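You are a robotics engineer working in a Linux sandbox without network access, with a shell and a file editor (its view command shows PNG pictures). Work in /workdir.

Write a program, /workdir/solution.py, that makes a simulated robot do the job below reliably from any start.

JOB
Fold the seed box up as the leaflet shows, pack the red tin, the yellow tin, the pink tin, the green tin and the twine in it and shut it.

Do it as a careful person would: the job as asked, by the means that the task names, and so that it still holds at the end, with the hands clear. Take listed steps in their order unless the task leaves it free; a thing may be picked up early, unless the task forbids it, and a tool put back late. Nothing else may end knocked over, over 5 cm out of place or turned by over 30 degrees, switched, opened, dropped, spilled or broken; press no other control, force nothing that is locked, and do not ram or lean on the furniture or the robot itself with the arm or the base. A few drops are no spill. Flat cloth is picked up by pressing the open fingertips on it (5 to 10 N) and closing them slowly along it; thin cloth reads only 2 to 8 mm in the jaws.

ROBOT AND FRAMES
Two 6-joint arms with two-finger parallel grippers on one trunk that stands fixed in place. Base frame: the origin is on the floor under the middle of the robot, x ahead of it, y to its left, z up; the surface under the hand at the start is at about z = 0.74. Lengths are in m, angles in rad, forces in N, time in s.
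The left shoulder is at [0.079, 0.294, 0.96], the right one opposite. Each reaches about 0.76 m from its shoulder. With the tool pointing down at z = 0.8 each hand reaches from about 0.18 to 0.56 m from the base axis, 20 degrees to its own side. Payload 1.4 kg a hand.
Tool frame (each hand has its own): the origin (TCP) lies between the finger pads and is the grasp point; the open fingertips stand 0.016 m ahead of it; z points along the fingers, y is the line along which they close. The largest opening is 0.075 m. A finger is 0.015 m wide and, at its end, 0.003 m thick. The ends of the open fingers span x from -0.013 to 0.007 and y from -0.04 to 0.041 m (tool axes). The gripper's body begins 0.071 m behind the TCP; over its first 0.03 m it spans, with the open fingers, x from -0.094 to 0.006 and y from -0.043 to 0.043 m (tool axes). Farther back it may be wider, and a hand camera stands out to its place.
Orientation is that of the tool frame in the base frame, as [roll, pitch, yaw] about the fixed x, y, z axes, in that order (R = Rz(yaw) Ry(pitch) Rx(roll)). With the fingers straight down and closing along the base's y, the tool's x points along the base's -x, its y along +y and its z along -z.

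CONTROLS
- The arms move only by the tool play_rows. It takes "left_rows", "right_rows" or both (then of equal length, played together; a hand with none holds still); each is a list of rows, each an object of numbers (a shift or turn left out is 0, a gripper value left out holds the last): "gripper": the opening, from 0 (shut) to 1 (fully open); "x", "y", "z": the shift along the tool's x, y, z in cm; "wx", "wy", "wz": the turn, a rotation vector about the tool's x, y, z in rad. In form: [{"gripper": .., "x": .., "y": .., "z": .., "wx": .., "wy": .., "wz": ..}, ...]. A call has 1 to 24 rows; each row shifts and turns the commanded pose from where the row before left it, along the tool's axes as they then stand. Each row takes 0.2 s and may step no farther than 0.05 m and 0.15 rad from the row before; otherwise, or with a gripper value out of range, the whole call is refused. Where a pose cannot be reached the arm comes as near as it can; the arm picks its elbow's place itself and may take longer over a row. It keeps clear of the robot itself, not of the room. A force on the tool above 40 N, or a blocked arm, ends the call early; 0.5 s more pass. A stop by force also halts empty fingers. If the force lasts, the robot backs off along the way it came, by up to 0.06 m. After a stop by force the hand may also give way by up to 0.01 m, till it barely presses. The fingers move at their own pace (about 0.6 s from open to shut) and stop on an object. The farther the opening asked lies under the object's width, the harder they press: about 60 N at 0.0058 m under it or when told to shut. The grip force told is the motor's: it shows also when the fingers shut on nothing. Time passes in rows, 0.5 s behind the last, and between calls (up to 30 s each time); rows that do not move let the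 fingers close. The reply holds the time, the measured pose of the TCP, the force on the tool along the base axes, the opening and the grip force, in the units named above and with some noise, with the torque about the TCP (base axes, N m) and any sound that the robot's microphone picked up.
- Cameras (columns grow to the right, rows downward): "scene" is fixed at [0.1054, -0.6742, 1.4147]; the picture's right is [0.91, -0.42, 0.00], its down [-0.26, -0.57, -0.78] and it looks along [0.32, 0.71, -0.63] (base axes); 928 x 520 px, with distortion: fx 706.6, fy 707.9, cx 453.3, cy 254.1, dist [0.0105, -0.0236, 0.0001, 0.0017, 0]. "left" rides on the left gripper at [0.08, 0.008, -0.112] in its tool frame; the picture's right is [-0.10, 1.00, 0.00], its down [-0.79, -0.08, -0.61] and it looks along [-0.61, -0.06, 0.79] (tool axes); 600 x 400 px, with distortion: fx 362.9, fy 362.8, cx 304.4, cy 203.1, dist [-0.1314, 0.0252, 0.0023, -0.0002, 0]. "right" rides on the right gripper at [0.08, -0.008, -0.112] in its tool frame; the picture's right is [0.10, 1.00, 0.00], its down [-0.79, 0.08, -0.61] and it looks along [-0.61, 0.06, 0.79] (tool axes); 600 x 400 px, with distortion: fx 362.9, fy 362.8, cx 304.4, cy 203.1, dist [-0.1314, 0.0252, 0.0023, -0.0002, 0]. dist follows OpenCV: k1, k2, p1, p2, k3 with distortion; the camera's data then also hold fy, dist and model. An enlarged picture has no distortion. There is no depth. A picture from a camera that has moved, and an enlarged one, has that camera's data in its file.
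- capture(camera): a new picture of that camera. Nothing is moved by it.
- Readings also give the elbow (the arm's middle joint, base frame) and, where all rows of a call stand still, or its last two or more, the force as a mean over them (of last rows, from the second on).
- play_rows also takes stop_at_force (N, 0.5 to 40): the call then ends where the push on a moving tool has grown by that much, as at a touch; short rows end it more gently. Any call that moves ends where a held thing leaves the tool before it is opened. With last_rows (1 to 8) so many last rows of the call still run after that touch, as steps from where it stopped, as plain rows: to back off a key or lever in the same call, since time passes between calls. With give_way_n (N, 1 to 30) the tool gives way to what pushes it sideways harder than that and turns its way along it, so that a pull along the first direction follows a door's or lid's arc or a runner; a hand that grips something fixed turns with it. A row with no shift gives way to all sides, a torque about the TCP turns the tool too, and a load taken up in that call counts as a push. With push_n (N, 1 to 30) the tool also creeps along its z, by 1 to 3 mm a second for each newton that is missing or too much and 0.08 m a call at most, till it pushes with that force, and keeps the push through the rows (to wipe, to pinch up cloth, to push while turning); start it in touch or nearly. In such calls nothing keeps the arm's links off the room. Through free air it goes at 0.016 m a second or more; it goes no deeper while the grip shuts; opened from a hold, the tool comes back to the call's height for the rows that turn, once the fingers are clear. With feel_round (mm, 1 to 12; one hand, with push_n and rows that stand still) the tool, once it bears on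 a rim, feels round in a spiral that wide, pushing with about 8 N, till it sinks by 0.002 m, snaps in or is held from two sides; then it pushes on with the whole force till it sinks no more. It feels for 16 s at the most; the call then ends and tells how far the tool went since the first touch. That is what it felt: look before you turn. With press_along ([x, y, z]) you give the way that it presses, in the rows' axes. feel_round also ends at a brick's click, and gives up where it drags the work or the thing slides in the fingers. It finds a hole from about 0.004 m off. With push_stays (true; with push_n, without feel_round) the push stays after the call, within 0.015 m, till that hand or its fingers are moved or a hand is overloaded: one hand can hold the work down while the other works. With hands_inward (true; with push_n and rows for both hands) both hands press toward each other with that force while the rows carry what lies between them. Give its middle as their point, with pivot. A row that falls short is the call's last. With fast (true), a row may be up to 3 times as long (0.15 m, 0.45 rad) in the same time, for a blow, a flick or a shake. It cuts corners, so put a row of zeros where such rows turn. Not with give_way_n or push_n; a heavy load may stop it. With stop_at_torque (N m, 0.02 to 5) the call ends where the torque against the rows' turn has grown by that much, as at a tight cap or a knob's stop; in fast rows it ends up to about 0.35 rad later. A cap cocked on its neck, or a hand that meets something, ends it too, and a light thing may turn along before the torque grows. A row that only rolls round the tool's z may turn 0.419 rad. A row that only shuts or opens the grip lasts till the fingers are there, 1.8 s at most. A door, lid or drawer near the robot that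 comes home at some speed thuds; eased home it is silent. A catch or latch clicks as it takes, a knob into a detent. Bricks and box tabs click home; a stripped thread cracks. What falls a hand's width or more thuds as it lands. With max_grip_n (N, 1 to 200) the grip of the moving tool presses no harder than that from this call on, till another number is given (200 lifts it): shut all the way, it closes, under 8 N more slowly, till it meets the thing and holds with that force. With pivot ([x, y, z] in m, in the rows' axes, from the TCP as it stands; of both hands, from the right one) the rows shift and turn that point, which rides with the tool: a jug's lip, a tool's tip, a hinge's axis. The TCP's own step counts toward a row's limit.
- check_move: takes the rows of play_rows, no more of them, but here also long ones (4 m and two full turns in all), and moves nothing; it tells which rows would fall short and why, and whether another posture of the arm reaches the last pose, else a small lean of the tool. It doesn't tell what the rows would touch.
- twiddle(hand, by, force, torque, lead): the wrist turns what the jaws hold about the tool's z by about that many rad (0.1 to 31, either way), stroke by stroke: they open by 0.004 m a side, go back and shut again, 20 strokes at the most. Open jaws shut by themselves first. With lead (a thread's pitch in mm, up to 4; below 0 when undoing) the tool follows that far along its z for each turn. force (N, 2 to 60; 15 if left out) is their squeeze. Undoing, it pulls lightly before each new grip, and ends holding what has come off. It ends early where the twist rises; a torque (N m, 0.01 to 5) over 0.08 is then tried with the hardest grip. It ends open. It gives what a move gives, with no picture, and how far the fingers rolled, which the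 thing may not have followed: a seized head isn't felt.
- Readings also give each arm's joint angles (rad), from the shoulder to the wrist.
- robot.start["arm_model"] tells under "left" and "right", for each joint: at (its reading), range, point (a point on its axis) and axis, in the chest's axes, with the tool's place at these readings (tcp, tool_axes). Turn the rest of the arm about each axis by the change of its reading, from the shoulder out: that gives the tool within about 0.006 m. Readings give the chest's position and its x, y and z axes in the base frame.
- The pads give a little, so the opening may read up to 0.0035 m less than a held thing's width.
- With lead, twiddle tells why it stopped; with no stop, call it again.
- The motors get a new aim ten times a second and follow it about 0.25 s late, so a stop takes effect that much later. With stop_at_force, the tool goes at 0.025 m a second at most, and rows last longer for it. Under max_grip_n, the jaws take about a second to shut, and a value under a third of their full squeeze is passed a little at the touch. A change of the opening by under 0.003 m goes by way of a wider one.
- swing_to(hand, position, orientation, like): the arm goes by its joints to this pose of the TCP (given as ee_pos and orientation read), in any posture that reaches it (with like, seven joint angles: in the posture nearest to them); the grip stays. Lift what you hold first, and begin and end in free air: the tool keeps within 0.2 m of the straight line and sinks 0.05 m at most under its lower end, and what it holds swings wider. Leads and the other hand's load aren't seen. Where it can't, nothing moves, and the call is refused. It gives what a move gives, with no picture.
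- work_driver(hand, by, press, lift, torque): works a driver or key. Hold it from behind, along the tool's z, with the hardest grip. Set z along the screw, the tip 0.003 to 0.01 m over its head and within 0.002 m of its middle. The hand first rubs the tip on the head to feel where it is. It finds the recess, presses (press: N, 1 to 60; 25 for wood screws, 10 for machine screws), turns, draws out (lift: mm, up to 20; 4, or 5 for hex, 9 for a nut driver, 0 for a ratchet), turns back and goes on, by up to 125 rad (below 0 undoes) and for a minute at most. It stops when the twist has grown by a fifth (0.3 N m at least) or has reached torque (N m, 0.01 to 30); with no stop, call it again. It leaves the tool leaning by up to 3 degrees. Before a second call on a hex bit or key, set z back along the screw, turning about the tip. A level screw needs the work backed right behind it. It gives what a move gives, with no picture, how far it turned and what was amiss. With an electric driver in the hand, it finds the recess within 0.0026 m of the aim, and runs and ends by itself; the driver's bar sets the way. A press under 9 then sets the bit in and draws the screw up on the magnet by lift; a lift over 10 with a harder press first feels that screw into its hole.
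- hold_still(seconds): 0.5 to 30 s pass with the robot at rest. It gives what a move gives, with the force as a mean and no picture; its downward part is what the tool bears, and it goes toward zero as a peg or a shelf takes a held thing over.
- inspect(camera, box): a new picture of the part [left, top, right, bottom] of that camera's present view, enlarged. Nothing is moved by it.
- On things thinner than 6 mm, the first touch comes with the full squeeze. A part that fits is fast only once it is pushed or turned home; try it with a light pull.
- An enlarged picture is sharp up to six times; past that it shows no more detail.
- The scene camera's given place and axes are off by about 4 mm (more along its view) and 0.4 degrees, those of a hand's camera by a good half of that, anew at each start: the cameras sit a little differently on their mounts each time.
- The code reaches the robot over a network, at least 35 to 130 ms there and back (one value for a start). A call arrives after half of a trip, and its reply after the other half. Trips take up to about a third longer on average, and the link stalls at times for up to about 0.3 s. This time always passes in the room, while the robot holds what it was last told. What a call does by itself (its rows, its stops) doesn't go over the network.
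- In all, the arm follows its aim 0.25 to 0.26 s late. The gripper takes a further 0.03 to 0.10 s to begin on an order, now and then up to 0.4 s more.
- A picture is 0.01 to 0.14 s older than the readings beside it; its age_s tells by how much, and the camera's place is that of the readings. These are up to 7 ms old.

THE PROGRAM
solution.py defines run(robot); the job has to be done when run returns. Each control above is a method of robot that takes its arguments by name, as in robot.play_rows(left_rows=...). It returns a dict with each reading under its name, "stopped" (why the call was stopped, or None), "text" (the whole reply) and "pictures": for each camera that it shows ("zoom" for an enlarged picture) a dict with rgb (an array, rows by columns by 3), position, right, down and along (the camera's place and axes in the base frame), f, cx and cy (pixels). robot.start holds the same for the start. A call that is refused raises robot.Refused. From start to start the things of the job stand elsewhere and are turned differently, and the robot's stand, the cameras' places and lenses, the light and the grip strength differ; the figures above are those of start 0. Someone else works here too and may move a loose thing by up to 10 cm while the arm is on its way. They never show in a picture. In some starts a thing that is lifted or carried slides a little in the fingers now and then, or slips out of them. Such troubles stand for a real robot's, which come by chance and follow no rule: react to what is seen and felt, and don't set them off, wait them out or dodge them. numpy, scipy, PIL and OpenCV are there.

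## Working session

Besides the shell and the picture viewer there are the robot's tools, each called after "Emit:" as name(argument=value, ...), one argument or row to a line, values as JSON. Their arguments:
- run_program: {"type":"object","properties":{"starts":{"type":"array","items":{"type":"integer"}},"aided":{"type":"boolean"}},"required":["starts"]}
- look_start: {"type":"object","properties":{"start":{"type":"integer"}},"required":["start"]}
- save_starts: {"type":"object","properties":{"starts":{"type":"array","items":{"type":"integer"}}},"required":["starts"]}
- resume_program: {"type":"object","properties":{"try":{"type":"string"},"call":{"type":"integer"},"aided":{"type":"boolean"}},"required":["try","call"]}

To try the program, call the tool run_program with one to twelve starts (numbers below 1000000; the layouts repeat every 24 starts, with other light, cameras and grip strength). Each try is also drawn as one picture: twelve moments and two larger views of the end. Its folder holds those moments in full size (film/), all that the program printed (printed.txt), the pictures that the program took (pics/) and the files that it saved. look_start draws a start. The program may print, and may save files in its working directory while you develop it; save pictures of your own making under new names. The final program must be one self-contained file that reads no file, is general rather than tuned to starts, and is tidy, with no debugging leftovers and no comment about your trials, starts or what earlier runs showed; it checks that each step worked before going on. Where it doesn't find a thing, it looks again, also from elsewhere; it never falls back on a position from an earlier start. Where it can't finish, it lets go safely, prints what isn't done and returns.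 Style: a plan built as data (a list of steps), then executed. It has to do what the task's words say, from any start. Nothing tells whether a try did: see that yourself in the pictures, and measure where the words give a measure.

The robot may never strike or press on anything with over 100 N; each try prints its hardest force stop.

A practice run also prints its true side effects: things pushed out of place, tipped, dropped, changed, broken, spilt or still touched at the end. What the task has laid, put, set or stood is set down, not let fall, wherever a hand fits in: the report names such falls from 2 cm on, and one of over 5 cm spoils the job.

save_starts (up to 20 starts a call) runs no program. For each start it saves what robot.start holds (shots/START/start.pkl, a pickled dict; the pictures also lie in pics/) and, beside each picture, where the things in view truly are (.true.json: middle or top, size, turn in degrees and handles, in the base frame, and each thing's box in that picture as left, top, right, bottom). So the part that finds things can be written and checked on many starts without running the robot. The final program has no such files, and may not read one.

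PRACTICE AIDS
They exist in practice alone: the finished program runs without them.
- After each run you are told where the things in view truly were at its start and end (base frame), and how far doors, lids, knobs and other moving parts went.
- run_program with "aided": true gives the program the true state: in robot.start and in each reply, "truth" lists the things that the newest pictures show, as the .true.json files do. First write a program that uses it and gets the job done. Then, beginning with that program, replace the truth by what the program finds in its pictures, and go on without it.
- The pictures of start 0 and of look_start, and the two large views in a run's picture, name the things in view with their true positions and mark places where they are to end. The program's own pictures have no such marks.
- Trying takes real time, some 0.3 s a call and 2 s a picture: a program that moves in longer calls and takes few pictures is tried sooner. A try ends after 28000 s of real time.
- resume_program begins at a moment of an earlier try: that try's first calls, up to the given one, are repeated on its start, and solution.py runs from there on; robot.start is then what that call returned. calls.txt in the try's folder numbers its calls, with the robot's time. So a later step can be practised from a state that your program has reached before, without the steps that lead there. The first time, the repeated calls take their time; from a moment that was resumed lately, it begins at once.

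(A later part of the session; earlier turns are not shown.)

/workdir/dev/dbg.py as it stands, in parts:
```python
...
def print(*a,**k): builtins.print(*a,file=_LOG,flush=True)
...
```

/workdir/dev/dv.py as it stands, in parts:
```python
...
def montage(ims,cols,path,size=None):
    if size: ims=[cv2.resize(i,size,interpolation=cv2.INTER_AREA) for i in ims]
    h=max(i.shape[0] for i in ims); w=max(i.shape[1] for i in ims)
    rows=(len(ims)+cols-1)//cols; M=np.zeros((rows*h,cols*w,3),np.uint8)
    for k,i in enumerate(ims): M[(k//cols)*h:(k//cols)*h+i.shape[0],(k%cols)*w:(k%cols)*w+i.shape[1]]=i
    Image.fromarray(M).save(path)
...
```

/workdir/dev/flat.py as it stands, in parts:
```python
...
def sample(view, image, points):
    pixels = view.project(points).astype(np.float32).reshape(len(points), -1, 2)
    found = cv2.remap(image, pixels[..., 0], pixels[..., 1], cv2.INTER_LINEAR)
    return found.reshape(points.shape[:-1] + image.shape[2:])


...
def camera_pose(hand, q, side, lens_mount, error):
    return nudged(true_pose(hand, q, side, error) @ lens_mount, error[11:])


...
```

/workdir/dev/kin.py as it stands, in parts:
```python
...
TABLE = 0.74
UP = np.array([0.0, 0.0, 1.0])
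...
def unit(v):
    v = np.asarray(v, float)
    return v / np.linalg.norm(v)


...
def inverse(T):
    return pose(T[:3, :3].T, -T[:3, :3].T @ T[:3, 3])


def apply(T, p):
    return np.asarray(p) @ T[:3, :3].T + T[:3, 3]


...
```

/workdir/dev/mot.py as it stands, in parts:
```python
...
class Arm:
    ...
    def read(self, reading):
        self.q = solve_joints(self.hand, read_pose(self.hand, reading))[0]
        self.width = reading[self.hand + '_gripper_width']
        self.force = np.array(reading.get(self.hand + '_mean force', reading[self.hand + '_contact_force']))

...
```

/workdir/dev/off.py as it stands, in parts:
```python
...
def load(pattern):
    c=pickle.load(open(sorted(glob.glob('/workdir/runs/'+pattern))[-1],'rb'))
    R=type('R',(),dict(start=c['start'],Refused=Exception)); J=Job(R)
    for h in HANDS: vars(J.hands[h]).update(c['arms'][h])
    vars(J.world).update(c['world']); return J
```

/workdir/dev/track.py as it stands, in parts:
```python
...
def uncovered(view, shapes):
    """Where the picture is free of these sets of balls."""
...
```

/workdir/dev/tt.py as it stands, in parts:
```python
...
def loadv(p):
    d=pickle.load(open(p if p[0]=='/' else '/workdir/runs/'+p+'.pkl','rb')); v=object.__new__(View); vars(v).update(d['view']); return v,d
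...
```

```bash
cd /workdir; cat dev/track.py dev/tt.py dev/off.py dev/dv.py dev/mon.py dev/lg dev/sub.py
```

```text
NAMES = list(PANELS)
# CARRIES[i, k]: turning crease i moves panel k.
CARRIES = np.eye(len(NAMES), dtype=bool)
for _k, (_parent, *_) in enumerate(PANELS.values()):
    if _parent:
        CARRIES[:, _k] |= CARRIES[:, NAMES.index(_parent)]


def make_rims():
    """Points on the rims of both faces of each panel: panel, crease (0 for a cut edge), place, direction, outward normal."""
    slots = [np.array([(u + 32, v), (u, v)])[::s] / 1000 for u in (-70, 38) for v, s in ((67.7, 1), (72.7, -1))]
    rims = []
    for k, (name, (parent, _, _, outline)) in enumerate(PANELS.items()):
        joined = [n for n, panel in PANELS.items() if panel[0] == name or n == parent]
        for a, b in list(zip(outline, np.roll(outline, -1, 0))) + [s[::-1] for s in slots if parent is None]:
            count, along = max(1, round(np.linalg.norm(b - a) / 0.008)), unit(b - a)
            out = np.array([along[1], -along[0]]) * (-1 if parent is None and abs(a[1] - 0.07) < 0.003 else 1)
            for place in a + (np.arange(count)[:, None] + 0.5) / count * (b - a):
                beyond = [n for n in joined if beyond_outline(n, place + 0.002 * out) < 0]
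                crease = max(k, NAMES.index(beyond[0])) if beyond else 0
                tab = 0.0025 * (name == 'inner' and out[1] > 0.9 and 0.038 < abs(place[0]) < 0.07)
                rims += [(k, crease, *(place + tab * out), face * CARD / 2, *along, 0, *out, 0) for face in (1, -1) if face < 0 or crease in (0, k)]
    rims = np.array(rims)
    return rims[:, 0].astype(int), rims[:, 1].astype(int), rims[:, 2:5], rims[:, 5:8], rims[:, 8:]


RIM_PANEL, RIM_CREASE, RIM_PLACE, RIM_ALONG, RIM_OUT = make_rims()
BEARINGS = 12


def stacked_frames(box, angles):
    """The frames of all panels for each row of fold angles (degrees)."""
    frames = np.tile(box, (len(angles), len(NAMES), 1, 1))
    for k, (parent, point, axis, _) in list(enumerate(PANELS.values()))[1:]:
        turn = np.tile(np.eye(4), (len(angles), 1, 1))
        turn[:, :3, :3] = Rot.from_rotvec(np.radians(angles[:, k, None]) * axis).as_matrix()
        turn[:, :3, 3] = point - turn[:, :3, :3] @ point
        frames[:, k] = frames[:, NAMES.index(parent)] @ turn
    return frames


def uncovered(view, shapes):
    """Where the picture is free of these sets of balls."""
    free = np.ones(view.size[::-1], np.uint8)
    for centres, radii in shapes:
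        local = apply(inverse(view.T), centres)
        for (x, y), place, r in zip(view.lens(local), local, radii):
            if place[2] > 0.02 + r and np.hypot(*place[:2]) - r < 1.2 * place[2]:
                cv2.circle(free, (int(x), int(y)), int(view.f[0] * (r + 0.001) / place[2] + 2), 0, -1)
    free[:4] = free[-4:] = free[:, :4] = free[:, -4:] = 0
    return free > 0


class Rims:
    """The box's rims as a camera would see them, for each row of fold angles."""

    def __init__(self, view, box, angles, chosen=None, solid=None):
        chosen = np.ones(len(NAMES), bool) if chosen is None else chosen
        index, eye = np.flatnonzero(chosen[RIM_PANEL]), view.T[:3, 3]
        self.panel, crease, face = RIM_PANEL[index], RIM_CREASE[index], np.sign(RIM_PLACE[index, 2])
        self.frames = stacked_frames(box, angles)
        F, bend = self.frames[:, self.panel, :3], angles[:, crease]
        self.along, out = (np.einsum('hnij,nj->hni', F[..., :3], v[index]) for v in (RIM_ALONG, RIM_OUT))
        corner = (face > 0) * CARD / 2 * np.tan(np.radians(np.clip(bend, 0, 120) / 2))
        self.place = np.einsum('hnij,nj->hni', F[..., :3], RIM_PLACE[index]) + F[..., 3] - corner[..., None] * out
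        sight = eye - self.place
        self.range = np.linalg.norm(sight, axis=-1)
        facing = np.sum(F[..., 2] * sight, -1) * face > 0
        shown = facing | (crease == 0) & (np.sum(out * sight, -1) > 0.2 * self.range)
        for k in np.flatnonzero(chosen if solid is None else solid):
            R, origin = self.frames[:, k, :3, :3], self.frames[:, k, None, :3, 3]
            place, way = (self.place - origin) @ R, sight @ R
            share = -place[..., 2] / np.where(way[..., 2] == 0, 1e-9, way[..., 2])
            crosses = (share > 0) & (share < 1) & (np.abs(place[..., 2]) > 0.001) & (self.panel != k) & shown
            shown[crosses] = beyond_outline(NAMES[k], place[crosses] + share[crosses, None] * way[crosses]) > 0.0005
        self.across = np.cross(self.along, sight)
        squareness = np.linalg.norm(self.across, axis=-1) / self.range
        self.across /= np.maximum(squareness * self.range, 1e-9)[..., None]
        self.pixel = view.project(self.place)
        step = view.project(self.place + 0.001 * self.along) - self.pixel
        self.map = np.round(np.arctan2(step[..., 1], step[..., 0]) / np.pi * BEARINGS).astype(int) % BEARINGS + BEARINGS * ((crease > 0) & (bend < 20))
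        self.weight = shown * squareness * np.where((crease > 0) & (face < 0), 0.3, 1) * (sight @ view.T[:3, 2] < -0.5 * self.range)

    def keep(self, view):
        """Keeps only what the picture shows of the first row."""
        shown = (self.weight[0] > 0) & look_up(view.free, self.pixel[0])
        for name in ('place', 'along', 'across', 'range', 'pixel', 'map', 'weight'):
            setattr(self, name, getattr(self, name)[0, shown])
        self.panel = self.panel[shown]
        return self

    def slopes(self, view):
        """How far each rim point moves across its line with the box's place, each fold angle, and the camera's pose."""
        F = self.frames[0]
        axes = np.array([UP] + [F[k, :3, :3] @ PANELS[n][2] for k, n in enumerate(NAMES) if k])
        pivots = np.array([apply(F[k], PANELS[n][1]) for k, n in enumerate(NAMES)])
        turns = np.einsum('nki,ni->nk', np.cross(axes, self.place[:, None] - pivots), self.across) * CARRIES[:, self.panel].T
        camera = -np.c_[self.across @ view.T[:3, :3], np.cross(self.place - view.T[:3, 3], self.across) @ view.T[:3, :3]]
        return np.c_[self.across @ F[0, :3, :2], turns], camera


def look_up(image, pixels, *first):
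    x, y = (np.clip(np.round(pixels[..., k]).astype(int), 0, image.shape[-1 - k] - 1) for k in (0, 1))
    return image[(*first, y, x)]


def edge_maps(view):
    """For each bearing, how much the picture looks like a sharp edge, then how much like a dark line."""
    light, warmth, _ = np.moveaxis(tones(view.rgb), 2, 0)
    x, y = np.meshgrid(*[np.arange(-9, 10.0)] * 2)
    edges, lines = [], []
    for bearing in np.arange(BEARINGS) * np.pi / BEARINGS:
        a, n = x * np.cos(bearing) + y * np.sin(bearing), y * np.cos(bearing) - x * np.sin(bearing)
        fine, broad, line = (np.exp(-0.5 * (a / 3.5) ** 2 - 0.5 * (n / s) ** 2) for s in (0.9, 2.7, 2.0))
        kernel = fine * n / np.sum(fine * n * n) - broad * n / np.sum(broad * n * n)
        edges.append(np.hypot(cv2.filter2D(light, -1, kernel) / 0.008, cv2.filter2D(warmth, -1, kernel) / 0.008))
        line *= n * n - np.sum(line * n * n) / line.sum()
        lines.append(np.maximum(cv2.filter2D(light, -1, line / np.abs(line).sum()), 0) / 0.012)
    return np.array(edges + lines, np.float32)


def evidence(view, slack):
    """What speaks for or against a rim within so many pixels of each place."""
    maps = [cv2.blur(cv2.dilate(m / (1 + m), np.ones((slack, slack))), (slack, slack)) for m in view.maps]
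    return np.array([(m - 0.5 * cv2.blur(m, (31, 31)) - 0.22) * view.free for m in maps])


class Tracker:
    """Fits the box's place and fold angles to pictures."""

    def __init__(self, world, unsure):
        self.box, self.expected = world.box, np.array([world.fold[n] for n in NAMES])
        self.angles, self.unsure = self.expected.copy(), [k for k, n in enumerate(NAMES) if n in unsure]
        self.steady = ~CARRIES[self.unsure].any(0)
        self.spread = np.r_[0.03, 0.03, np.radians([10] + [25 if n in unsure else 1.5 for n in NAMES[1:]])]
        self.views = []

    def add(self, view):
        view.free, view.maps = uncovered(view, view.hidden), edge_maps(view)
        view.coarse, view.fine, view.given = evidence(view, 7), evidence(view, 3), view.T
        self.views.append(view)

    def doubt(self, view):
        """The spread (m, rad) that a picture from this view would leave in the box's place and the unsure angles."""
        rims = Rims(view, self.box, self.angles[None]).keep(view)
        J = np.hstack(rims.slopes(view)) * (rims.weight * view.f[0] / rims.range / 4)[:, None]
        spread = np.sqrt(np.diag(np.linalg.inv(J.T @ J + np.diag(np.r_[self.spread, [0.001] * 3, [0.004] * 3] ** -2))))
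        return spread[[0, 1, 2] + [2 + k for k in self.unsure]]

    def search_place(self, reach, turn, step):
        """The places within reach (m) and turn (rad) where the steady panels fit best."""
        shifts, turns = np.arange(-reach, reach + step / 2, step), np.arange(-turn, turn + 1e-6, step / 0.12)
        grid = np.stack(np.meshgrid(shifts, shifts, indexing='ij'), -1).reshape(-1, 1, 2)
        scores = np.zeros((len(turns), len(grid)))
        for view in self.views:
            everywhere = copy.copy(view)
            everywhere.free = view.free if reach < 0.03 else np.ones_like(view.free)
            for n, angle in enumerate(turns):
                rims = Rims(view, moved(self.box, (0, 0, angle)), self.angles[None], self.steady).keep(everywhere)
                pixels = view.project(rims.place + grid @ self.box[:3, :2].T)
                scores[n] += look_up(view.coarse, pixels, rims.map) @ rims.weight
        scores = scores.reshape(len(turns), len(shifts), -1)
        peaks = np.argwhere(scores == ndi.maximum_filter(scores, 5))
        peaks = peaks[np.argsort(-scores[tuple(peaks.T)])[:2]]
        return [moved(self.box, (shifts[i], shifts[j], turns[n])) for n, i, j in peaks]

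    def score(self, box, angles, chosen, solid, kind):
        total = -0.5 * np.sum(((angles - self.expected) / 25) ** 2, 1)
        for view in self.views:
            rims = Rims(view, box, angles, chosen, solid)
            total += np.sum(look_up(getattr(view, kind), rims.pixel, rims.map) * rims.weight, 1)
        return total

    def search_angles(self, box):
        """The sets of unsure angles that fit best, found crease by crease from the floor outward."""
        found = self.angles[None]
        for n, k in enumerate(self.unsure):
            solid = ~CARRIES[self.unsure[n + 1:]].any(0)
            values = np.arange(-1, 121, 0.7 if NAMES[k] == 'lid' else 1.5)
            values = values[np.abs(values - self.expected[k]) < (50 if len(self.unsure) > 1 else 125)]
            trials = np.repeat(found, len(values), 0)
            trials[:, k] = np.tile(values, len(found))
            scores, found = self.score(box, trials, solid & ~self.steady, solid, 'coarse'), []
            for trial in trials[np.argsort(-scores)]:
                if len(found) < 10 and all(np.abs(trial - f).max() > (2 if n + 1 < len(self.unsure) else 6) for f in found):
                    found.append(trial)
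            found = np.array(found)
        return found[:3]

    def refine(self, box, angles):
        """Draws the rims onto the nearest edges; gives the fit's score, the share of rims with an edge, and the result."""
        count, offsets = len(self.spread), np.arange(-14, 15) / 2
        prior = np.r_[self.spread, ([0.001] * 3 + [0.004] * 3) * len(self.views)] ** -2
        x = np.r_[0, 0, 0, np.radians(angles - self.expected)[1:], np.zeros(6 * len(self.views))]
        for reach in (3, 2.5, 2, 1.5, 1.2, 1.0):
            information, pull, fitting, shown = np.diag(prior), -prior * x, 0, 1e-9
            for n, view in enumerate(self.views):
                own = slice(count + 6 * n, count + 6 * n + 6)
                view.T = nudged(view.given, x[own])
                rims = Rims(view, moved(box, x[:3]), self.expected[None] + np.degrees(np.r_[0, x[3:count]])).keep(view)
                size = rims.range / view.f[0]
                pixels = view.project(rims.place[:, None] + (size[:, None] * offsets)[..., None] * rims.across[:, None])
                strips = ndi.map_coordinates(view.maps, [rims.map[:, None] + 0 * offsets, pixels[..., 1], pixels[..., 0]], order=1)
                miss, height = nearest_peaks(offsets, strips / (1 + strips), 1.5 * reach)
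                J = np.zeros((len(miss), len(x)))
                J[:, :count], J[:, own] = rims.slopes(view)
                J /= size[:, None]
                weight = rims.weight * np.clip(2 * height - 0.5, 0, 1) / (1 + (miss / reach) ** 2) / 2.0 ** 2
                information, pull = information + J.T @ (J * weight[:, None]), pull + J.T @ (weight * miss)
                fitting, shown = fitting + rims.weight @ ((np.abs(miss) < 1.5) & (height > 0.4)), shown + rims.weight.sum()
            x = x + np.linalg.solve(information, pull)
        box, angles = moved(box, x[:3]), self.expected + np.degrees(np.r_[0, x[3:count]])
        score = self.score(box, angles[None], None, None, 'fine')[0]
        for view in self.views:
            view.T = view.given
        return score, fitting / shown, box, angles, np.sqrt(np.diag(np.linalg.inv(information)))[:count]

    def fit(self, reach=0.015, turn=0.075, step=0.0015):
        """All fits that were tried, the best first."""
        fits = [self.refine(box, angles) for box in self.search_place(reach, turn, step) for angles in self.search_angles(box)]
        return sorted(fits, key=lambda fit: -fit[0])
exec(open('/workdir/dev/off.py').read())
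sys.path.insert(0,'/workdir/dev')
from dv import montage
def loadv(p):
    d=pickle.load(open(p if p[0]=='/' else '/workdir/runs/'+p+'.pkl','rb')); v=object.__new__(View); vars(v).update(d['view']); return v,d
def draw(v,box,angles,label=''):
    im=cv2.resize(v.rgb,None,fx=1.3,fy=1.3,interpolation=cv2.INTER_CUBIC); r=Rims(v,box,angles[None]).keep(v)
    for u,m,w in zip((r.pixel+.5)*1.3-.5,r.map,r.weight): cv2.circle(im,(int(u[0]*16),int(u[1]*16)),20,(255,0,0) if m<BEARINGS else (0,0,255),-1,cv2.LINE_AA,4)
    cv2.putText(im,label,(3,18),0,0.6,(0,0,255),2); return im
def truth_of(d):
    W=World(); W.fold.update(d['fold']); W.fold.update(d['true_fold']); W.box=d['true_box'] if d['true_box'] is not None else d['box']; return W
import os,sys,pickle,glob,builtins
os.makedirs('/tmp/f',exist_ok=True); os.chdir('/tmp/f')
exec(compile(open('/workdir/solution.py').read(),'solution.py','exec'),globals())
print=builtins.print
def load(pattern):
    c=pickle.load(open(sorted(glob.glob('/workdir/runs/'+pattern))[-1],'rb'))
    R=type('R',(),dict(start=c['start'],Refused=Exception)); J=Job(R)
    for h in HANDS: vars(J.hands[h]).update(c['arms'][h])
    vars(J.world).update(c['world']); return J
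import sys,os,json,pickle,glob
D='/workdir/dev/'
def load(*names,g=None):
    for n in names: exec(compile(open(D+n+'.py').read(),n+'.py','exec'),g)
load('kin','cam',g=globals())
from PIL import Image
np.set_printoptions(precision=4,suppress=True,linewidth=170)
def pic(path):
    d=json.load(open(path[:-4]+'.json')); d['rgb']=np.array(Image.open(path).convert('RGB')); return d
def start(i): return pickle.load(open(f'/workdir/shots/{i}/start.pkl','rb'))
def truth(i):
    T={}
    for c in ['scene','left','right']:
        for t in json.load(open(f'/workdir/shots/{i}/pics/000_{c}.true.json'))['things']: T[t['name']]=t
    return T
def ortho(v,T,x0,x1,y0,y1,res,z=0.0):
    xs=np.arange(x1,x0,-res); ys=np.arange(y1,y0,-res)
    P=np.stack(np.broadcast_arrays(xs[:,None],ys[None,:],z),-1)
    uv=v.project(apply(T,P)).astype(np.float32)
    return cv2.remap(v.rgb,uv[...,0],uv[...,1],cv2.INTER_CUBIC)
def montage(ims,cols,path,size=None):
    if size: ims=[cv2.resize(i,size,interpolation=cv2.INTER_AREA) for i in ims]
    h=max(i.shape[0] for i in ims); w=max(i.shape[1] for i in ims)
    rows=(len(ims)+cols-1)//cols; M=np.zeros((rows*h,cols*w,3),np.uint8)
    for k,i in enumerate(ims): M[(k//cols)*h:(k//cols)*h+i.shape[0],(k%cols)*w:(k%cols)*w+i.shape[1]]=i
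    Image.fromarray(M).save(path)
def scatter(series,w=320,h=240,title=''):
    im=np.full((h,w,3),255,np.uint8); X=np.concatenate([s[0] for s in series]); Y=np.concatenate([s[1] for s in series])
    x0,x1,y0,y1=X.min(),X.max()+1e-9,Y.min(),Y.max()+1e-9
    f=lambda x,y:(int(10+(x-x0)/(x1-x0)*(w-20)),int(h-10-(y-y0)/(y1-y0)*(h-30)))
    cv2.line(im,f(x0,0),f(x1,0),(180,180,180)); cv2.line(im,f(0,y0),f(0,y1),(180,180,180))
    for s,c in zip(series,[(255,0,0),(0,0,255),(0,150,0),(200,120,0),(0,0,0),(150,0,150)]*5):
        for x,y in zip(*s): cv2.circle(im,f(x,y),2,c,-1)
    cv2.putText(im,f'{title} x {x0:.3g}..{x1:.3g} y {y0:.3g}..{y1:.3g}',(3,12),0,0.4,(0,0,0)); cv2.rectangle(im,(0,0),(w-1,h-1),(0,0,0))
    return im
import sys; sys.path.insert(0,'/workdir/dev')
from dv import *
run=sys.argv[1]; pat=sys.argv[2] if len(sys.argv)>2 else ''; a=int(sys.argv[3]) if len(sys.argv)>3 else 0; b=int(sys.argv[4]) if len(sys.argv)>4 else 99; cols=int(sys.argv[5]) if len(sys.argv)>5 else 3
fs=[f for f in sorted(glob.glob(f'/workdir/runs/{run}/pics/*.png')) if pat in os.path.basename(f) and not os.path.basename(f).startswith('000')][a:b]
ims=[]; W=1500//cols
for f in fs:
    im=np.array(Image.open(f).convert('RGB')); im=cv2.resize(im,(W,int(W*im.shape[0]/im.shape[1])),interpolation=cv2.INTER_AREA); cv2.putText(im,os.path.basename(f)[:-4],(3,14),0,0.5,(255,0,0),1); ims.append(im)
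montage(ims,cols,'/tmp/a.png'); print(len(fs))
#!/bin/bash
# lg RUN starts... (F=pattern to start from, N=lines, A=1 all lines)
r=$1; shift; for s in "$@"; do echo "## $s"; sed -n "/${F:-.}/,\$p" /workdir/runs/${r}_start$s/log.txt | if [ -z "$A" ]; then grep -v "^\[.*| $\|^look $"; else cat; fi | cut -c1-200 | head -${N:-90}; done
def sub(f,*pairs):
    f='/workdir/dev/'+f; s=open(f).read()
    for a,b in zip(pairs[::2],pairs[1::2]):
        assert a in s,(f,a); s=s.replace(a,b)
    open(f,'w').write(s)
def swap(f,start,end,new):
    f='/workdir/dev/'+f; s=open(f).read(); i=s.index(start); j=len(s) if end is None else s.index(end,i+1)
    open(f,'w').write(s[:i]+new+s[j:])
```

```bash
cd /workdir; ls runs/054_start0 runs/054_start0/pics | head -100 | tr '\n' ' '; cat > /tmp/m1.py <<'E'
exec(open('/workdir/dev/tt.py').read())
ims=[]
for s in (0,1,5):
    fs=sorted(glob.glob(f'/workdir/runs/054_start{s}/v*.pkl'))
    print(s,len(fs))
    idx=[10,11,12,-3,-2,-1]
    for i in idx:
        v,d=loadv(fs[i]); im=v.rgb.copy(); cv2.putText(im,f'{s} {i} {v.posture[0]}',(3,24),0,0.9,(255,0,0),2); ims.append(im)
montage(ims,3,'/tmp/a.png',(480,320))
E
python3 /tmp/m1.py
```

```text
runs/054_start0: calls.txt ck_1_96.3.pkl film film.png log.txt pics printed.txt solution.py v000.pkl v001.pkl v002.pkl v003.pkl v004.pkl v005.pkl v006.pkl v007.pkl v008.pkl v009.pkl v010.pkl v011.pkl v012.pkl v013.pkl v014.pkl v015.pkl v016.pkl v017.pkl v018.pkl v019.pkl v020.pkl v021.pkl v022.pkl v023.pkl v024.pkl  runs/054_start0/pics: 000_left.json 000_left.png 000_right.json 000_right.png 000_scene.json 000_scene.png 003_left.json 003_left.png 007_right.json 007_right.png 010_right.json 010_right.png 012_right.json 012_right.png 015_right.json 015_right.png 017_right.json 017_right.png 020_right.json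 020_right.png 022_right.json 022_right.png 025_right.json 025_right.png 027_right.json 027_right.png 030_right.json 030_right.png 032_right.json 032_right.png 034_right.json 034_right.png 038_left.json 038_left.png 041_left.json 041_left.png 043_left.json 043_left.png 046_left.json 046_left.png 048_left.json 048_left.png 051_left.json 051_left.png 053_left.json 053_left.png 056_left.json 056_left.png 058_left.json 058_left.png 061_left.json 061_left.png 063_left.json 063_left.png 065_left.json 065_left.png 068_scene.json 068_scene.png 0 25
1 25
5 25
```

View /tmp/a.png

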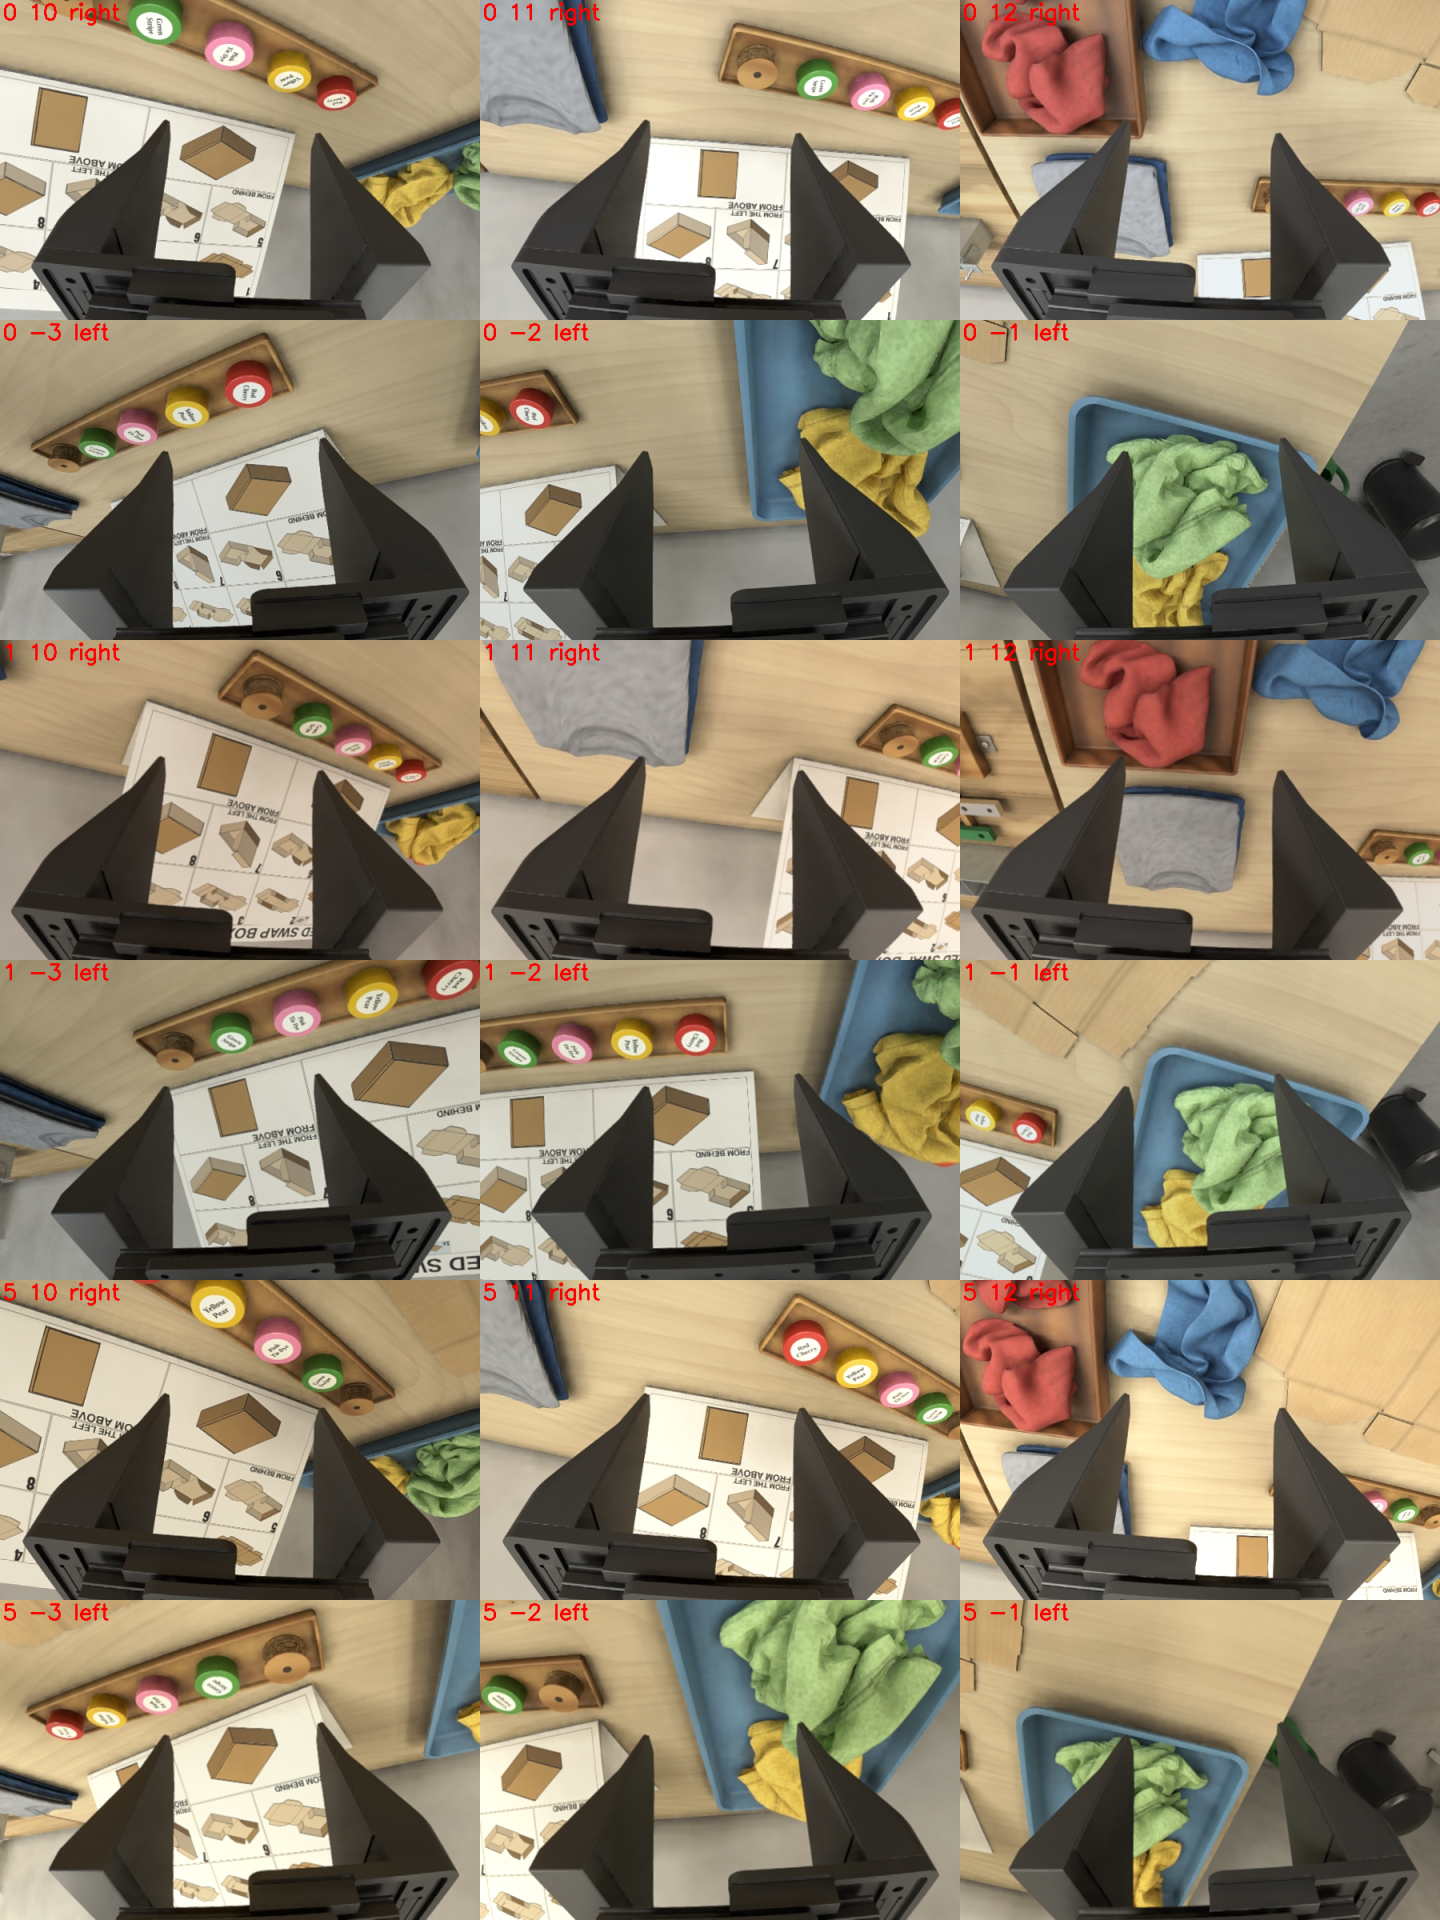

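```bash
cd /workdir; cat > /tmp/g1.py <<'E'
exec(open('/workdir/dev/tt.py').read())
import json
def alltruth(s):
    T={}
    for f in sorted(glob.glob(f'/workdir/runs/054_start{s}/v*.pkl')):
        for t in pickle.load(open(f,'rb'))['truth'] or []: T[t['name']]=t
    for c in ['scene','left','right']:
        for t in json.load(open(f'/workdir/shots/{s}/pics/000_{c}.true.json'))['things']: T.setdefault(t['name'],t)
    return T
def views(s):
    J=load(f'054_start{s}/ck_1*'); V=[]
    for f in sorted(glob.glob(f'/workdir/runs/054_start{s}/v*.pkl')):
        v,d=loadv(f); v.T=camera_pose(*v.posture,J.hands[v.posture[0]].error); V.append(v)
    return J,V
if __name__=='__main__':
  T=alltruth(5)
  for k,t in T.items():
    if not k.startswith('seed box'): print(k,{a:b for a,b in t.items() if a not in('name','box')})
  ims=[]
  for s in (0,1,5,8):
    T=alltruth(s); J,V=views(s)
    for i in (10,-3):
      v=V[i]
      for n in ('red tin','yellow tin','pink tin','green tin','twine'):
        k=[k for k in T if n in k]
        if not k: ims.append(np.zeros((140,140,3),np.uint8)); continue
        c=np.array(T[k[0]]['centre']); g=np.arange(-70,70)*.0005
        P=np.stack(np.broadcast_arrays(c[0]-g[:,None],c[1]-g[None],c[2]+.0105),-1); ims.append(sample(v,v.rgb,P))
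  montage(ims,10,'/tmp/a.png')
E
python3 /tmp/g1.py
```

```text
red tin {'centre': [0.574, -0.141, 0.755], 'size': [0.043, 0.043, 0.02], 'yaw': 143.0, 'tilt': 0, 'foot_top_z': [0.745, 0.765]}
yellow tin {'centre': [0.582, -0.076, 0.755], 'size': [0.043, 0.043, 0.02], 'yaw': 160.0, 'tilt': 0, 'foot_top_z': [0.745, 0.765]}
pink tin {'centre': [0.59, -0.01, 0.755], 'size': [0.043, 0.043, 0.02], 'yaw': 177.0, 'tilt': 0, 'foot_top_z': [0.745, 0.765]}
green tin {'centre': [0.598, 0.055, 0.755], 'size': [0.043, 0.043, 0.02], 'yaw': -166.0, 'tilt': 0, 'foot_top_z': [0.745, 0.765]}
twine {'centre': [0.606, 0.121, 0.756], 'size': [0.04, 0.04, 0.022], 'yaw': 83.0, 'tilt': 0, 'foot_top_z': [0.745, 0.767]}
red sock {'centre': [0.447, -0.515, 0.765], 'corners': [[0.395, -0.568, 0.753], [0.487, -0.565, 0.755], [0.488, -0.456, 0.774], [0.409, -0.453, 0.753]], 'top_z': 0.802}
dark wooden tray {'centre': [0.378, -0.515, 0.76], 'size': [0.2, 0.28, 0.04], 'yaw': -90.0, 'tilt': 0, 'foot_top_z': [0.74, 0.78]}
hand towel {'centre': [0.39, -0.316, 0.76], 'corners': [[0.291, -0.346, 0.749], [0.418, -0.414, 0.747], [0.471, -0.266, 0.741], [0.336, -0.267, 0.751]], 'top_z': 0.815}
wooden tin tray {'centre': [0.59, -0.01, 0.745], 'size': [0.33, 0.07, 0.011], 'yaw': -97.0, 'tilt': 0, 'foot_top_z': [0.74, 0.751]}
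leaflet {'centre': [0.785, -0.069, 0.873], 'size': [0.42, 0.193, 0.265], 'yaw': -84.0, 'tilt': 0, 'foot_top_z': [0.74, 1.005]}
green t-shirt {'centre': [0.61, 0.39, 0.779], 'corners': [[0.515, 0.443, 0.772], [0.565, 0.291, 0.758], [0.691, 0.38, 0.789], [0.658, 0.481, 0.75]], 'top_z': 0.854}
blue washing basket {'centre': [0.698, 0.39, 0.757], 'size': [0.27, 0.4, 0.035], 'yaw': -90.0, 'tilt': 0, 'foot_top_z': [0.74, 0.775]}
```

View /tmp/a.png

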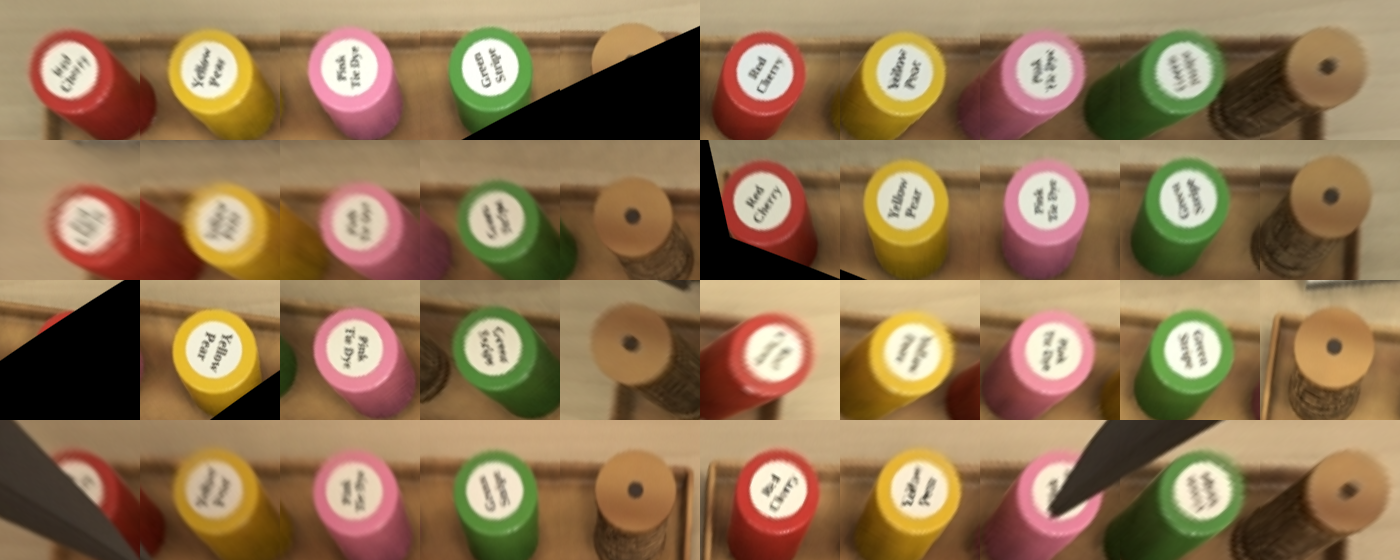

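```bash
cd /workdir; cat > dev/goods.py <<'E'
# The things to pack, in their order: height (m), width (m), and the colour of a tin's lid against its white label.
GOODS = {'red tin': (0.02, 0.043, (1.3, 0.0)), 'yellow tin': (0.02, 0.043, (0.2, -1.1)), 'pink tin': (0.02, 0.043, (0.5, 0.2)),
         'green tin': (0.02, 0.043, (-0.7, -0.75)), 'twine': (0.022, 0.04, None)}
SHELF = TABLE + 0.005


def ring_mean(image, inner, outer):
    radius = np.hypot(*np.meshgrid(*[np.arange(-outer, outer + 1)] * 2))
    ring = ((radius >= inner) & (radius <= outer + 0.3)).astype(np.float32)
    return cv2.filter2D(image, -1, ring / ring.sum(), borderType=cv2.BORDER_CONSTANT)


def ring_spread(image, inner, outer):
    return np.sqrt(np.maximum(ring_mean(image ** 2, inner, outer) - ring_mean(image, inner, outer) ** 2, 0))


def spot_goods(view, centre=(0.48, 0.05), reach=(0.36, 0.5), level=SHELF):
    """The goods whose tops a picture shows: for each the middle of its foot and how clearly it was seen."""
    x, y = np.meshgrid(*[np.arange(c - r, c + r, 0.001) for c, r in zip(centre, reach)], indexing='ij')
    points = np.dstack([x, y, 0 * x + level + 0.0205])
    sight = apply(inverse(view.T), points)
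    log = sample(view, np.log(view.rgb.astype(np.float32) + 4), points)
    free = sample(view, uncovered(view, view.hidden).astype(np.float32), points) * (sight[..., 2] > 0.6 * np.linalg.norm(sight, axis=2))
    whole = (ring_mean(free.astype(np.float32), 0, 19) > 0.97) & (view.T[2, 3] - points[..., 2] > 0.35 * np.linalg.norm(sight, axis=2))
    colour, light = log[..., ::2] - log[..., 1:2], log.mean(2)
    contrast, label = ring_mean(colour, 16, 19) - ring_mean(colour, 0, 12), ring_mean(colour, 0, 12)
    blotchy = np.linalg.norm(ring_spread(colour, 16, 19), axis=2) + np.linalg.norm(ring_spread(colour, 0, 12), axis=2)
    found = {}
    for name, (_, _, tint) in GOODS.items():
        if tint:
            along = contrast @ tint / np.dot(tint, tint)
            aside = np.linalg.norm(contrast - along[..., None] * tint, axis=2) / np.linalg.norm(tint)
            score = np.minimum(along, 1 + 0.1 * along) - blotchy / np.linalg.norm(tint) - aside
            score *= (aside < 0.4 * along) & (along < 1.7) & (np.linalg.norm(label, axis=2) < 0.5)
        else:
            score = 1.5 * (ring_mean(light, 6, 16) - ring_mean(light, 0, 2)) - 8 * ring_spread(light, 6, 16)
            score *= (ring_mean(colour, 6, 16) @ [1, -1] > 0.3) & (np.linalg.norm(ring_spread(colour, 6, 16), axis=2) < 0.06)
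        score = cv2.GaussianBlur((score * whole).astype(np.float32), (5, 5), 1)
        i, j = np.unravel_index(score.argmax(), score.shape)
        if score[i, j] > CLEAR:
            near = np.s_[max(i - 3, 0):i + 4, max(j - 3, 0):j + 4]
            weight = np.maximum(score[near] - 0.8 * score[i, j], 0)
            found[name] = np.array([np.average(x[near], weights=weight), np.average(y[near], weights=weight), level]), score[i, j]
    return found
CLEAR = 0.05
E
sed -i 's/flat track eyes/flat track goods eyes/' dev/mk; dev/mk d3; cp /tmp/g1.py dev/g1.py
cat > /tmp/g2.py <<'E'
__name__='x'; exec(open('/workdir/dev/g1.py').read())
import time
C={n:[] for n in GOODS}; good={n:[] for n in GOODS}; bad={n:[] for n in GOODS}
for s in range(12):
    T=alltruth(s); J,V=views(s); line=[]
    for i in (3,9,10,11,12,15,-3,-2,-1):
        v=V[i]; t0=time.process_time(); F=spot_goods(v); dt=time.process_time()-t0
        for n,(p,sc) in F.items():
            e=(p-T[n]['centre'])[:2]*1000
            if np.linalg.norm(e)<12:
                good[n].append((sc,*e,s))
                a=np.linspace(0,6.28,40); P=p+[0,0,.0205]+np.c_[np.cos(a),np.sin(a),0*a][None]*np.array([.006,.011,.0175])[:,None,None]
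                l=sample(v,np.log(v.rgb.astype(np.float32)+4),P).mean(1); c=l[:,::2]-l[:,1:2]; C[n].append(np.r_[c[2]-c[:2].mean(0),c[:2].mean(0)])
            else: bad[n].append((round(float(sc),2),s,i))
np.set_printoptions(precision=2)
print(dt)
for n in GOODS:
    g=np.array(good[n]); c=np.array(C[n]); print(n,len(g),'score pct',np.percentile(g[:,0],[0,10,50,100]),'err',g[:,1:3].mean(0),g[:,1:3].std(0),'per start',np.bincount(g[:,3].astype(int),minlength=12)); print('   col',c.mean(0),c.std(0),'bad',sorted(bad[n])[::-1][:6])
E
python3 /tmp/g2.py
```

```text
3.3852595449999967
red tin 46 score pct [0.12 0.21 0.42 0.59] err [ 0.26 -0.28] [3.01 3.04] per start [5 4 2 3 4 3 2 3 5 5 4 6]
   col [ 0.9  -0.12  0.03 -0.07] [0.12 0.04 0.03 0.04] bad [(0.13, 0, 11), (0.12, 2, 10), (0.11, 9, -1), (0.1, 4, 15), (0.1, 3, 12), (0.09, 9, 3)]
yellow tin 53 score pct [0.07 0.32 0.55 0.86] err [0.47 0.12] [2.52 2.51] per start [6 4 4 3 5 4 4 4 5 6 4 4]
   col [ 0.14 -0.89  0.03 -0.09] [0.05 0.19 0.03 0.04] bad []
pink tin 46 score pct [0.1  0.26 0.58 0.75] err [ 0.55 -0.15] [2.25 1.82] per start [4 3 4 4 5 5 4 3 3 6 2 3]
   col [ 0.4   0.18  0.03 -0.07] [0.07 0.05 0.03 0.04] bad []
green tin 49 score pct [0.16 0.22 0.34 0.55] err [ 1.1  -0.07] [2.32 2.13] per start [3 5 4 4 4 7 4 4 4 6 2 2]
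   col [-0.39 -0.63  0.02 -0.08] [0.06 0.06 0.02 0.04] bad []
twine 37 score pct [0.07 0.11 0.18 0.33] err [ 3.29 -0.06] [2.74 3.46] per start [2 4 4 3 3 4 3 3 3 2 3 3]
   col [ 0.   -0.    0.3  -0.46] [0.01 0.01 0.03 0.03] bad [(0.21, 11, 3), (0.08, 5, 15)]
```

```bash
cd /workdir; cat > dev/goods.py <<'E'
# The things to pack, in their order: height (m), width (m), and the colour of a tin's lid against its white label.
GOODS = {'red tin': (0.02, 0.043, (0.9, -0.12)), 'yellow tin': (0.02, 0.043, (0.14, -0.89)), 'pink tin': (0.02, 0.043, (0.4, 0.18)),
         'green tin': (0.02, 0.043, (-0.39, -0.63)), 'twine': (0.022, 0.04, None)}
SHELF = TABLE + 0.005


def ring_mean(image, inner, outer):
    radius = np.hypot(*np.meshgrid(*[np.arange(-outer, outer + 1)] * 2))
    ring = ((radius >= inner) & (radius <= outer + 0.3)).astype(np.float32)
    return cv2.filter2D(image, -1, ring / ring.sum(), borderType=cv2.BORDER_CONSTANT)


def ring_spread(image, inner, outer):
    spread = np.maximum(ring_mean(image ** 2, inner, outer) - ring_mean(image, inner, outer) ** 2, 0)
    return np.sqrt(spread.reshape(*image.shape[:2], -1).sum(2))


def in_sight(view, points):
    """Whether the picture shows these points from above, clear of the robot's own hands."""
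    sight = apply(inverse(view.T), points)
    distance = np.linalg.norm(sight, axis=-1)
    free = sample(view, uncovered(view, view.hidden).astype(np.float32), points) > 0.99
    return free & (sight[..., 2] > 0.6 * distance) & (view.T[2, 3] - points[..., 2] > 0.35 * distance)


def spot(view, name, centre, reach):
    """The middle of a thing's foot and how clearly its top shows, searched within reach (m) of a place; or None."""
    height, _, tint = GOODS[name]
    x, y = np.meshgrid(*[np.arange(c - reach - 0.025, c + reach + 0.025, 0.001) for c in centre[:2]], indexing='ij')
    points = np.dstack([x, y, 0 * x + centre[2] + height])
    seen = in_sight(view, points[::5, ::5])
    if seen.sum() < 40:
        return None
    rows, columns = (np.flatnonzero(seen.any(axis)) for axis in (1, 0))
    points = points[5 * rows[0]:5 * rows[-1] + 5, 5 * columns[0]:5 * columns[-1] + 5]
    log = sample(view, np.log(view.rgb.astype(np.float32) + 4), points)
    colour, light = log[..., ::2] - log[..., 1:2], log.mean(2)
    if tint:
        label, size = ring_mean(colour, 0, 12), np.linalg.norm(tint)
        contrast = (ring_mean(colour, 16, 19) - label) / size
        along, aside = contrast @ unit(tint), np.abs(contrast @ (unit(tint)[::-1] * [1, -1]))
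        score = along - aside - (ring_spread(colour, 16, 19) + ring_spread(colour, 0, 12)) / size
        score *= (aside < 0.35 * along) & (np.linalg.norm(label, axis=2) < 0.35)
    else:
        score = 3 * (ring_mean(light, 7, 16) - ring_mean(light, 0, 2)) - 12 * ring_spread(light, 7, 16)
        score *= (ring_mean(colour, 7, 16) @ [1, -1] > 0.5) & (ring_spread(light, 7, 16) < 0.06) & (ring_spread(light, 22, 25) > 0.06)
    score = cv2.GaussianBlur((score * (ring_mean(in_sight(view, points).astype(np.float32), 0, 19) > 0.97)).astype(np.float32), (5, 5), 1)
    i, j = np.unravel_index(score.argmax(), score.shape)
    if score[i, j] < CLEAR:
        return None
    near = np.s_[max(i - 3, 0):i + 4, max(j - 3, 0):j + 4]
    weight = np.maximum(score[near] - 0.8 * score[i, j], 0).ravel()
    return np.average(points[near].reshape(-1, 3), 0, weight) - height * UP, score[i, j]
CLEAR = 0.05
E
dev/mk d3; sed -i 's/F=spot_goods(v)/F={n:spot(v,n,(.55,.05,SHELF),.4) for n in GOODS}; F={n:f for n,f in F.items() if f}/' /tmp/g2.py; python3 /tmp/g2.py
```

```text
2.7864023010000096
red tin 46 score pct [0.26 0.41 0.7  0.95] err [ 0.9  -0.24] [2.98 2.99] per start [5 4 2 3 4 3 2 3 5 5 4 6]
   col [ 0.88 -0.13  0.03 -0.07] [0.13 0.04 0.03 0.04] bad []
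yellow tin 53 score pct [0.1  0.35 0.69 1.07] err [1.03 0.2 ] [2.49 2.5 ] per start [6 4 4 3 5 4 4 4 5 6 4 4]
   col [ 0.14 -0.87  0.03 -0.09] [0.05 0.19 0.03 0.04] bad []
pink tin 45 score pct [0.11 0.36 0.71 0.97] err [ 1.09 -0.04] [2.24 1.82] per start [3 3 4 4 5 5 4 3 3 6 2 3]
   col [ 0.4   0.17  0.03 -0.08] [0.07 0.05 0.03 0.04] bad []
green tin 49 score pct [0.39 0.49 0.67 0.88] err [ 1.77 -0.  ] [2.32 2.2 ] per start [3 5 4 4 4 7 4 4 4 6 2 2]
   col [-0.38 -0.62  0.02 -0.08] [0.06 0.06 0.02 0.04] bad []Traceback (most recent call last):
  File "/tmp/g2.py", line 18, in <module>
    g=np.array(good[n]); c=np.array(C[n]); print(n,len(g),'score pct',np.percentile(g[:,0],[0,10,50,100]),'err',g[:,1:3].mean(0),g[:,1:3].std(0),'per start',np.bincount(g[:,3].astype(int),minlength=12)); print('   col',c.mean(0),c.std(0),'bad',sorted(bad[n])[::-1][:6])
                                                                                    ~^^^^^
IndexError: too many indices for array: array is 1-dimensional, but 2 were indexed
```

```bash
cd /workdir; cat > /tmp/g3.py <<'E'
__name__='x'; exec(open('/workdir/dev/g1.py').read())
np.set_printoptions(precision=2); ims=[]
for s in range(12):
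    T=alltruth(s); J,V=views(s); c=np.array(T['twine']['centre'])
    for i in (10,11,-3,-2):
        v=V[i]; g=np.arange(-40,41)*.001; P=np.stack(np.broadcast_arrays(c[0]+g[:,None],c[1]+g[None],0.767),-1)
        if not in_sight(v,P[20:60,20:60]).all(): continue
        log=sample(v,np.log(v.rgb.astype(np.float32)+4),P); light=log.mean(2); col=log[...,::2]-log[...,1:2]
        d=ring_mean(light,7,16)-ring_mean(light,0,2); sc=(3*d-12*ring_spread(light,7,16))[30:51,30:51]; a,b=np.array(np.unravel_index(sc.argmax(),sc.shape))+30
        print(s,i,a-40,b-40,np.array([d[a,b],ring_spread(light,7,16)[a,b],ring_spread(light,7,15)[a,b],ring_spread(light,22,25)[a,b],ring_mean(col,7,16)[a,b]@[1,-1]]),end=' | ')
E
python3 /tmp/g3.py
```

```text
0 11 2 0 [0.68 0.08 0.08 0.28 0.69] | 0 -3 1 3 [0.8  0.09 0.1  0.67 0.62] | 1 10 -3 -2 [0.7  0.09 0.09 0.33 0.85] | 1 11 -5 -3 [0.68 0.09 0.09 0.38 0.82] | 1 -3 7 0 [0.7  0.1  0.1  0.51 0.73] | 2 11 1 2 [0.7  0.11 0.11 0.44 0.89] | 2 -3 5 2 [0.71 0.1  0.1  0.44 0.83] | 2 -2 3 0 [0.73 0.09 0.09 0.51 0.82] | 3 10 4 5 [0.71 0.1  0.1  0.33 0.75] | 3 -3 3 0 [0.66 0.09 0.09 0.35 0.73] | 3 -2 5 -3 [0.67 0.1  0.1  0.38 0.71] | 4 10 -1 0 [0.69 0.09 0.09 0.29 0.8 ] | 4 11 -3 1 [0.7  0.09 0.09 0.35 0.79] | 4 -3 2 -4 [0.69 0.1  0.1  0.48 0.75] | 5 10 3 -1 [0.76 0.1  0.1  0.49 0.82] | 5 -3 1 -2 [0.67 0.1  0.1  0.35 0.8 ] | 5 -2 2 -5 [0.71 0.1  0.1  0.42 0.78] | 6 10 0 2 [0.61 0.09 0.09 0.53 0.79] | 6 -2 1 -2 [0.75 0.11 0.11 0.29 0.78] | 7 10 0 1 [0.83 0.11 0.11 0.46 0.79] | 7 -3 2 2 [0.68 0.1  0.1  0.37 0.68] | 7 -2 1 -2 [0.72 0.1  0.1  0.42 0.66] | 8 10 0 -2 [0.68 0.1  0.1  0.48 0.88] | 8 11 -2 -2 [0.71 0.11 0.11 0.35 0.88] | 8 -3 -1 -8 [0.76 0.1  0.1  0.65 0.75] | 9 -2 4 0 [0.69 0.1  0.1  0.35 0.78] | 10 10 3 1 [0.68 0.1  0.1  0.48 0.79] | 10 11 -1 1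 [0.7  0.09 0.09 0.46 0.76] | 10 -3 2 1 [0.68 0.09 0.09 0.59 0.71] | 11 11 3 2 [0.72 0.11 0.11 0.33 0.79] | 
```

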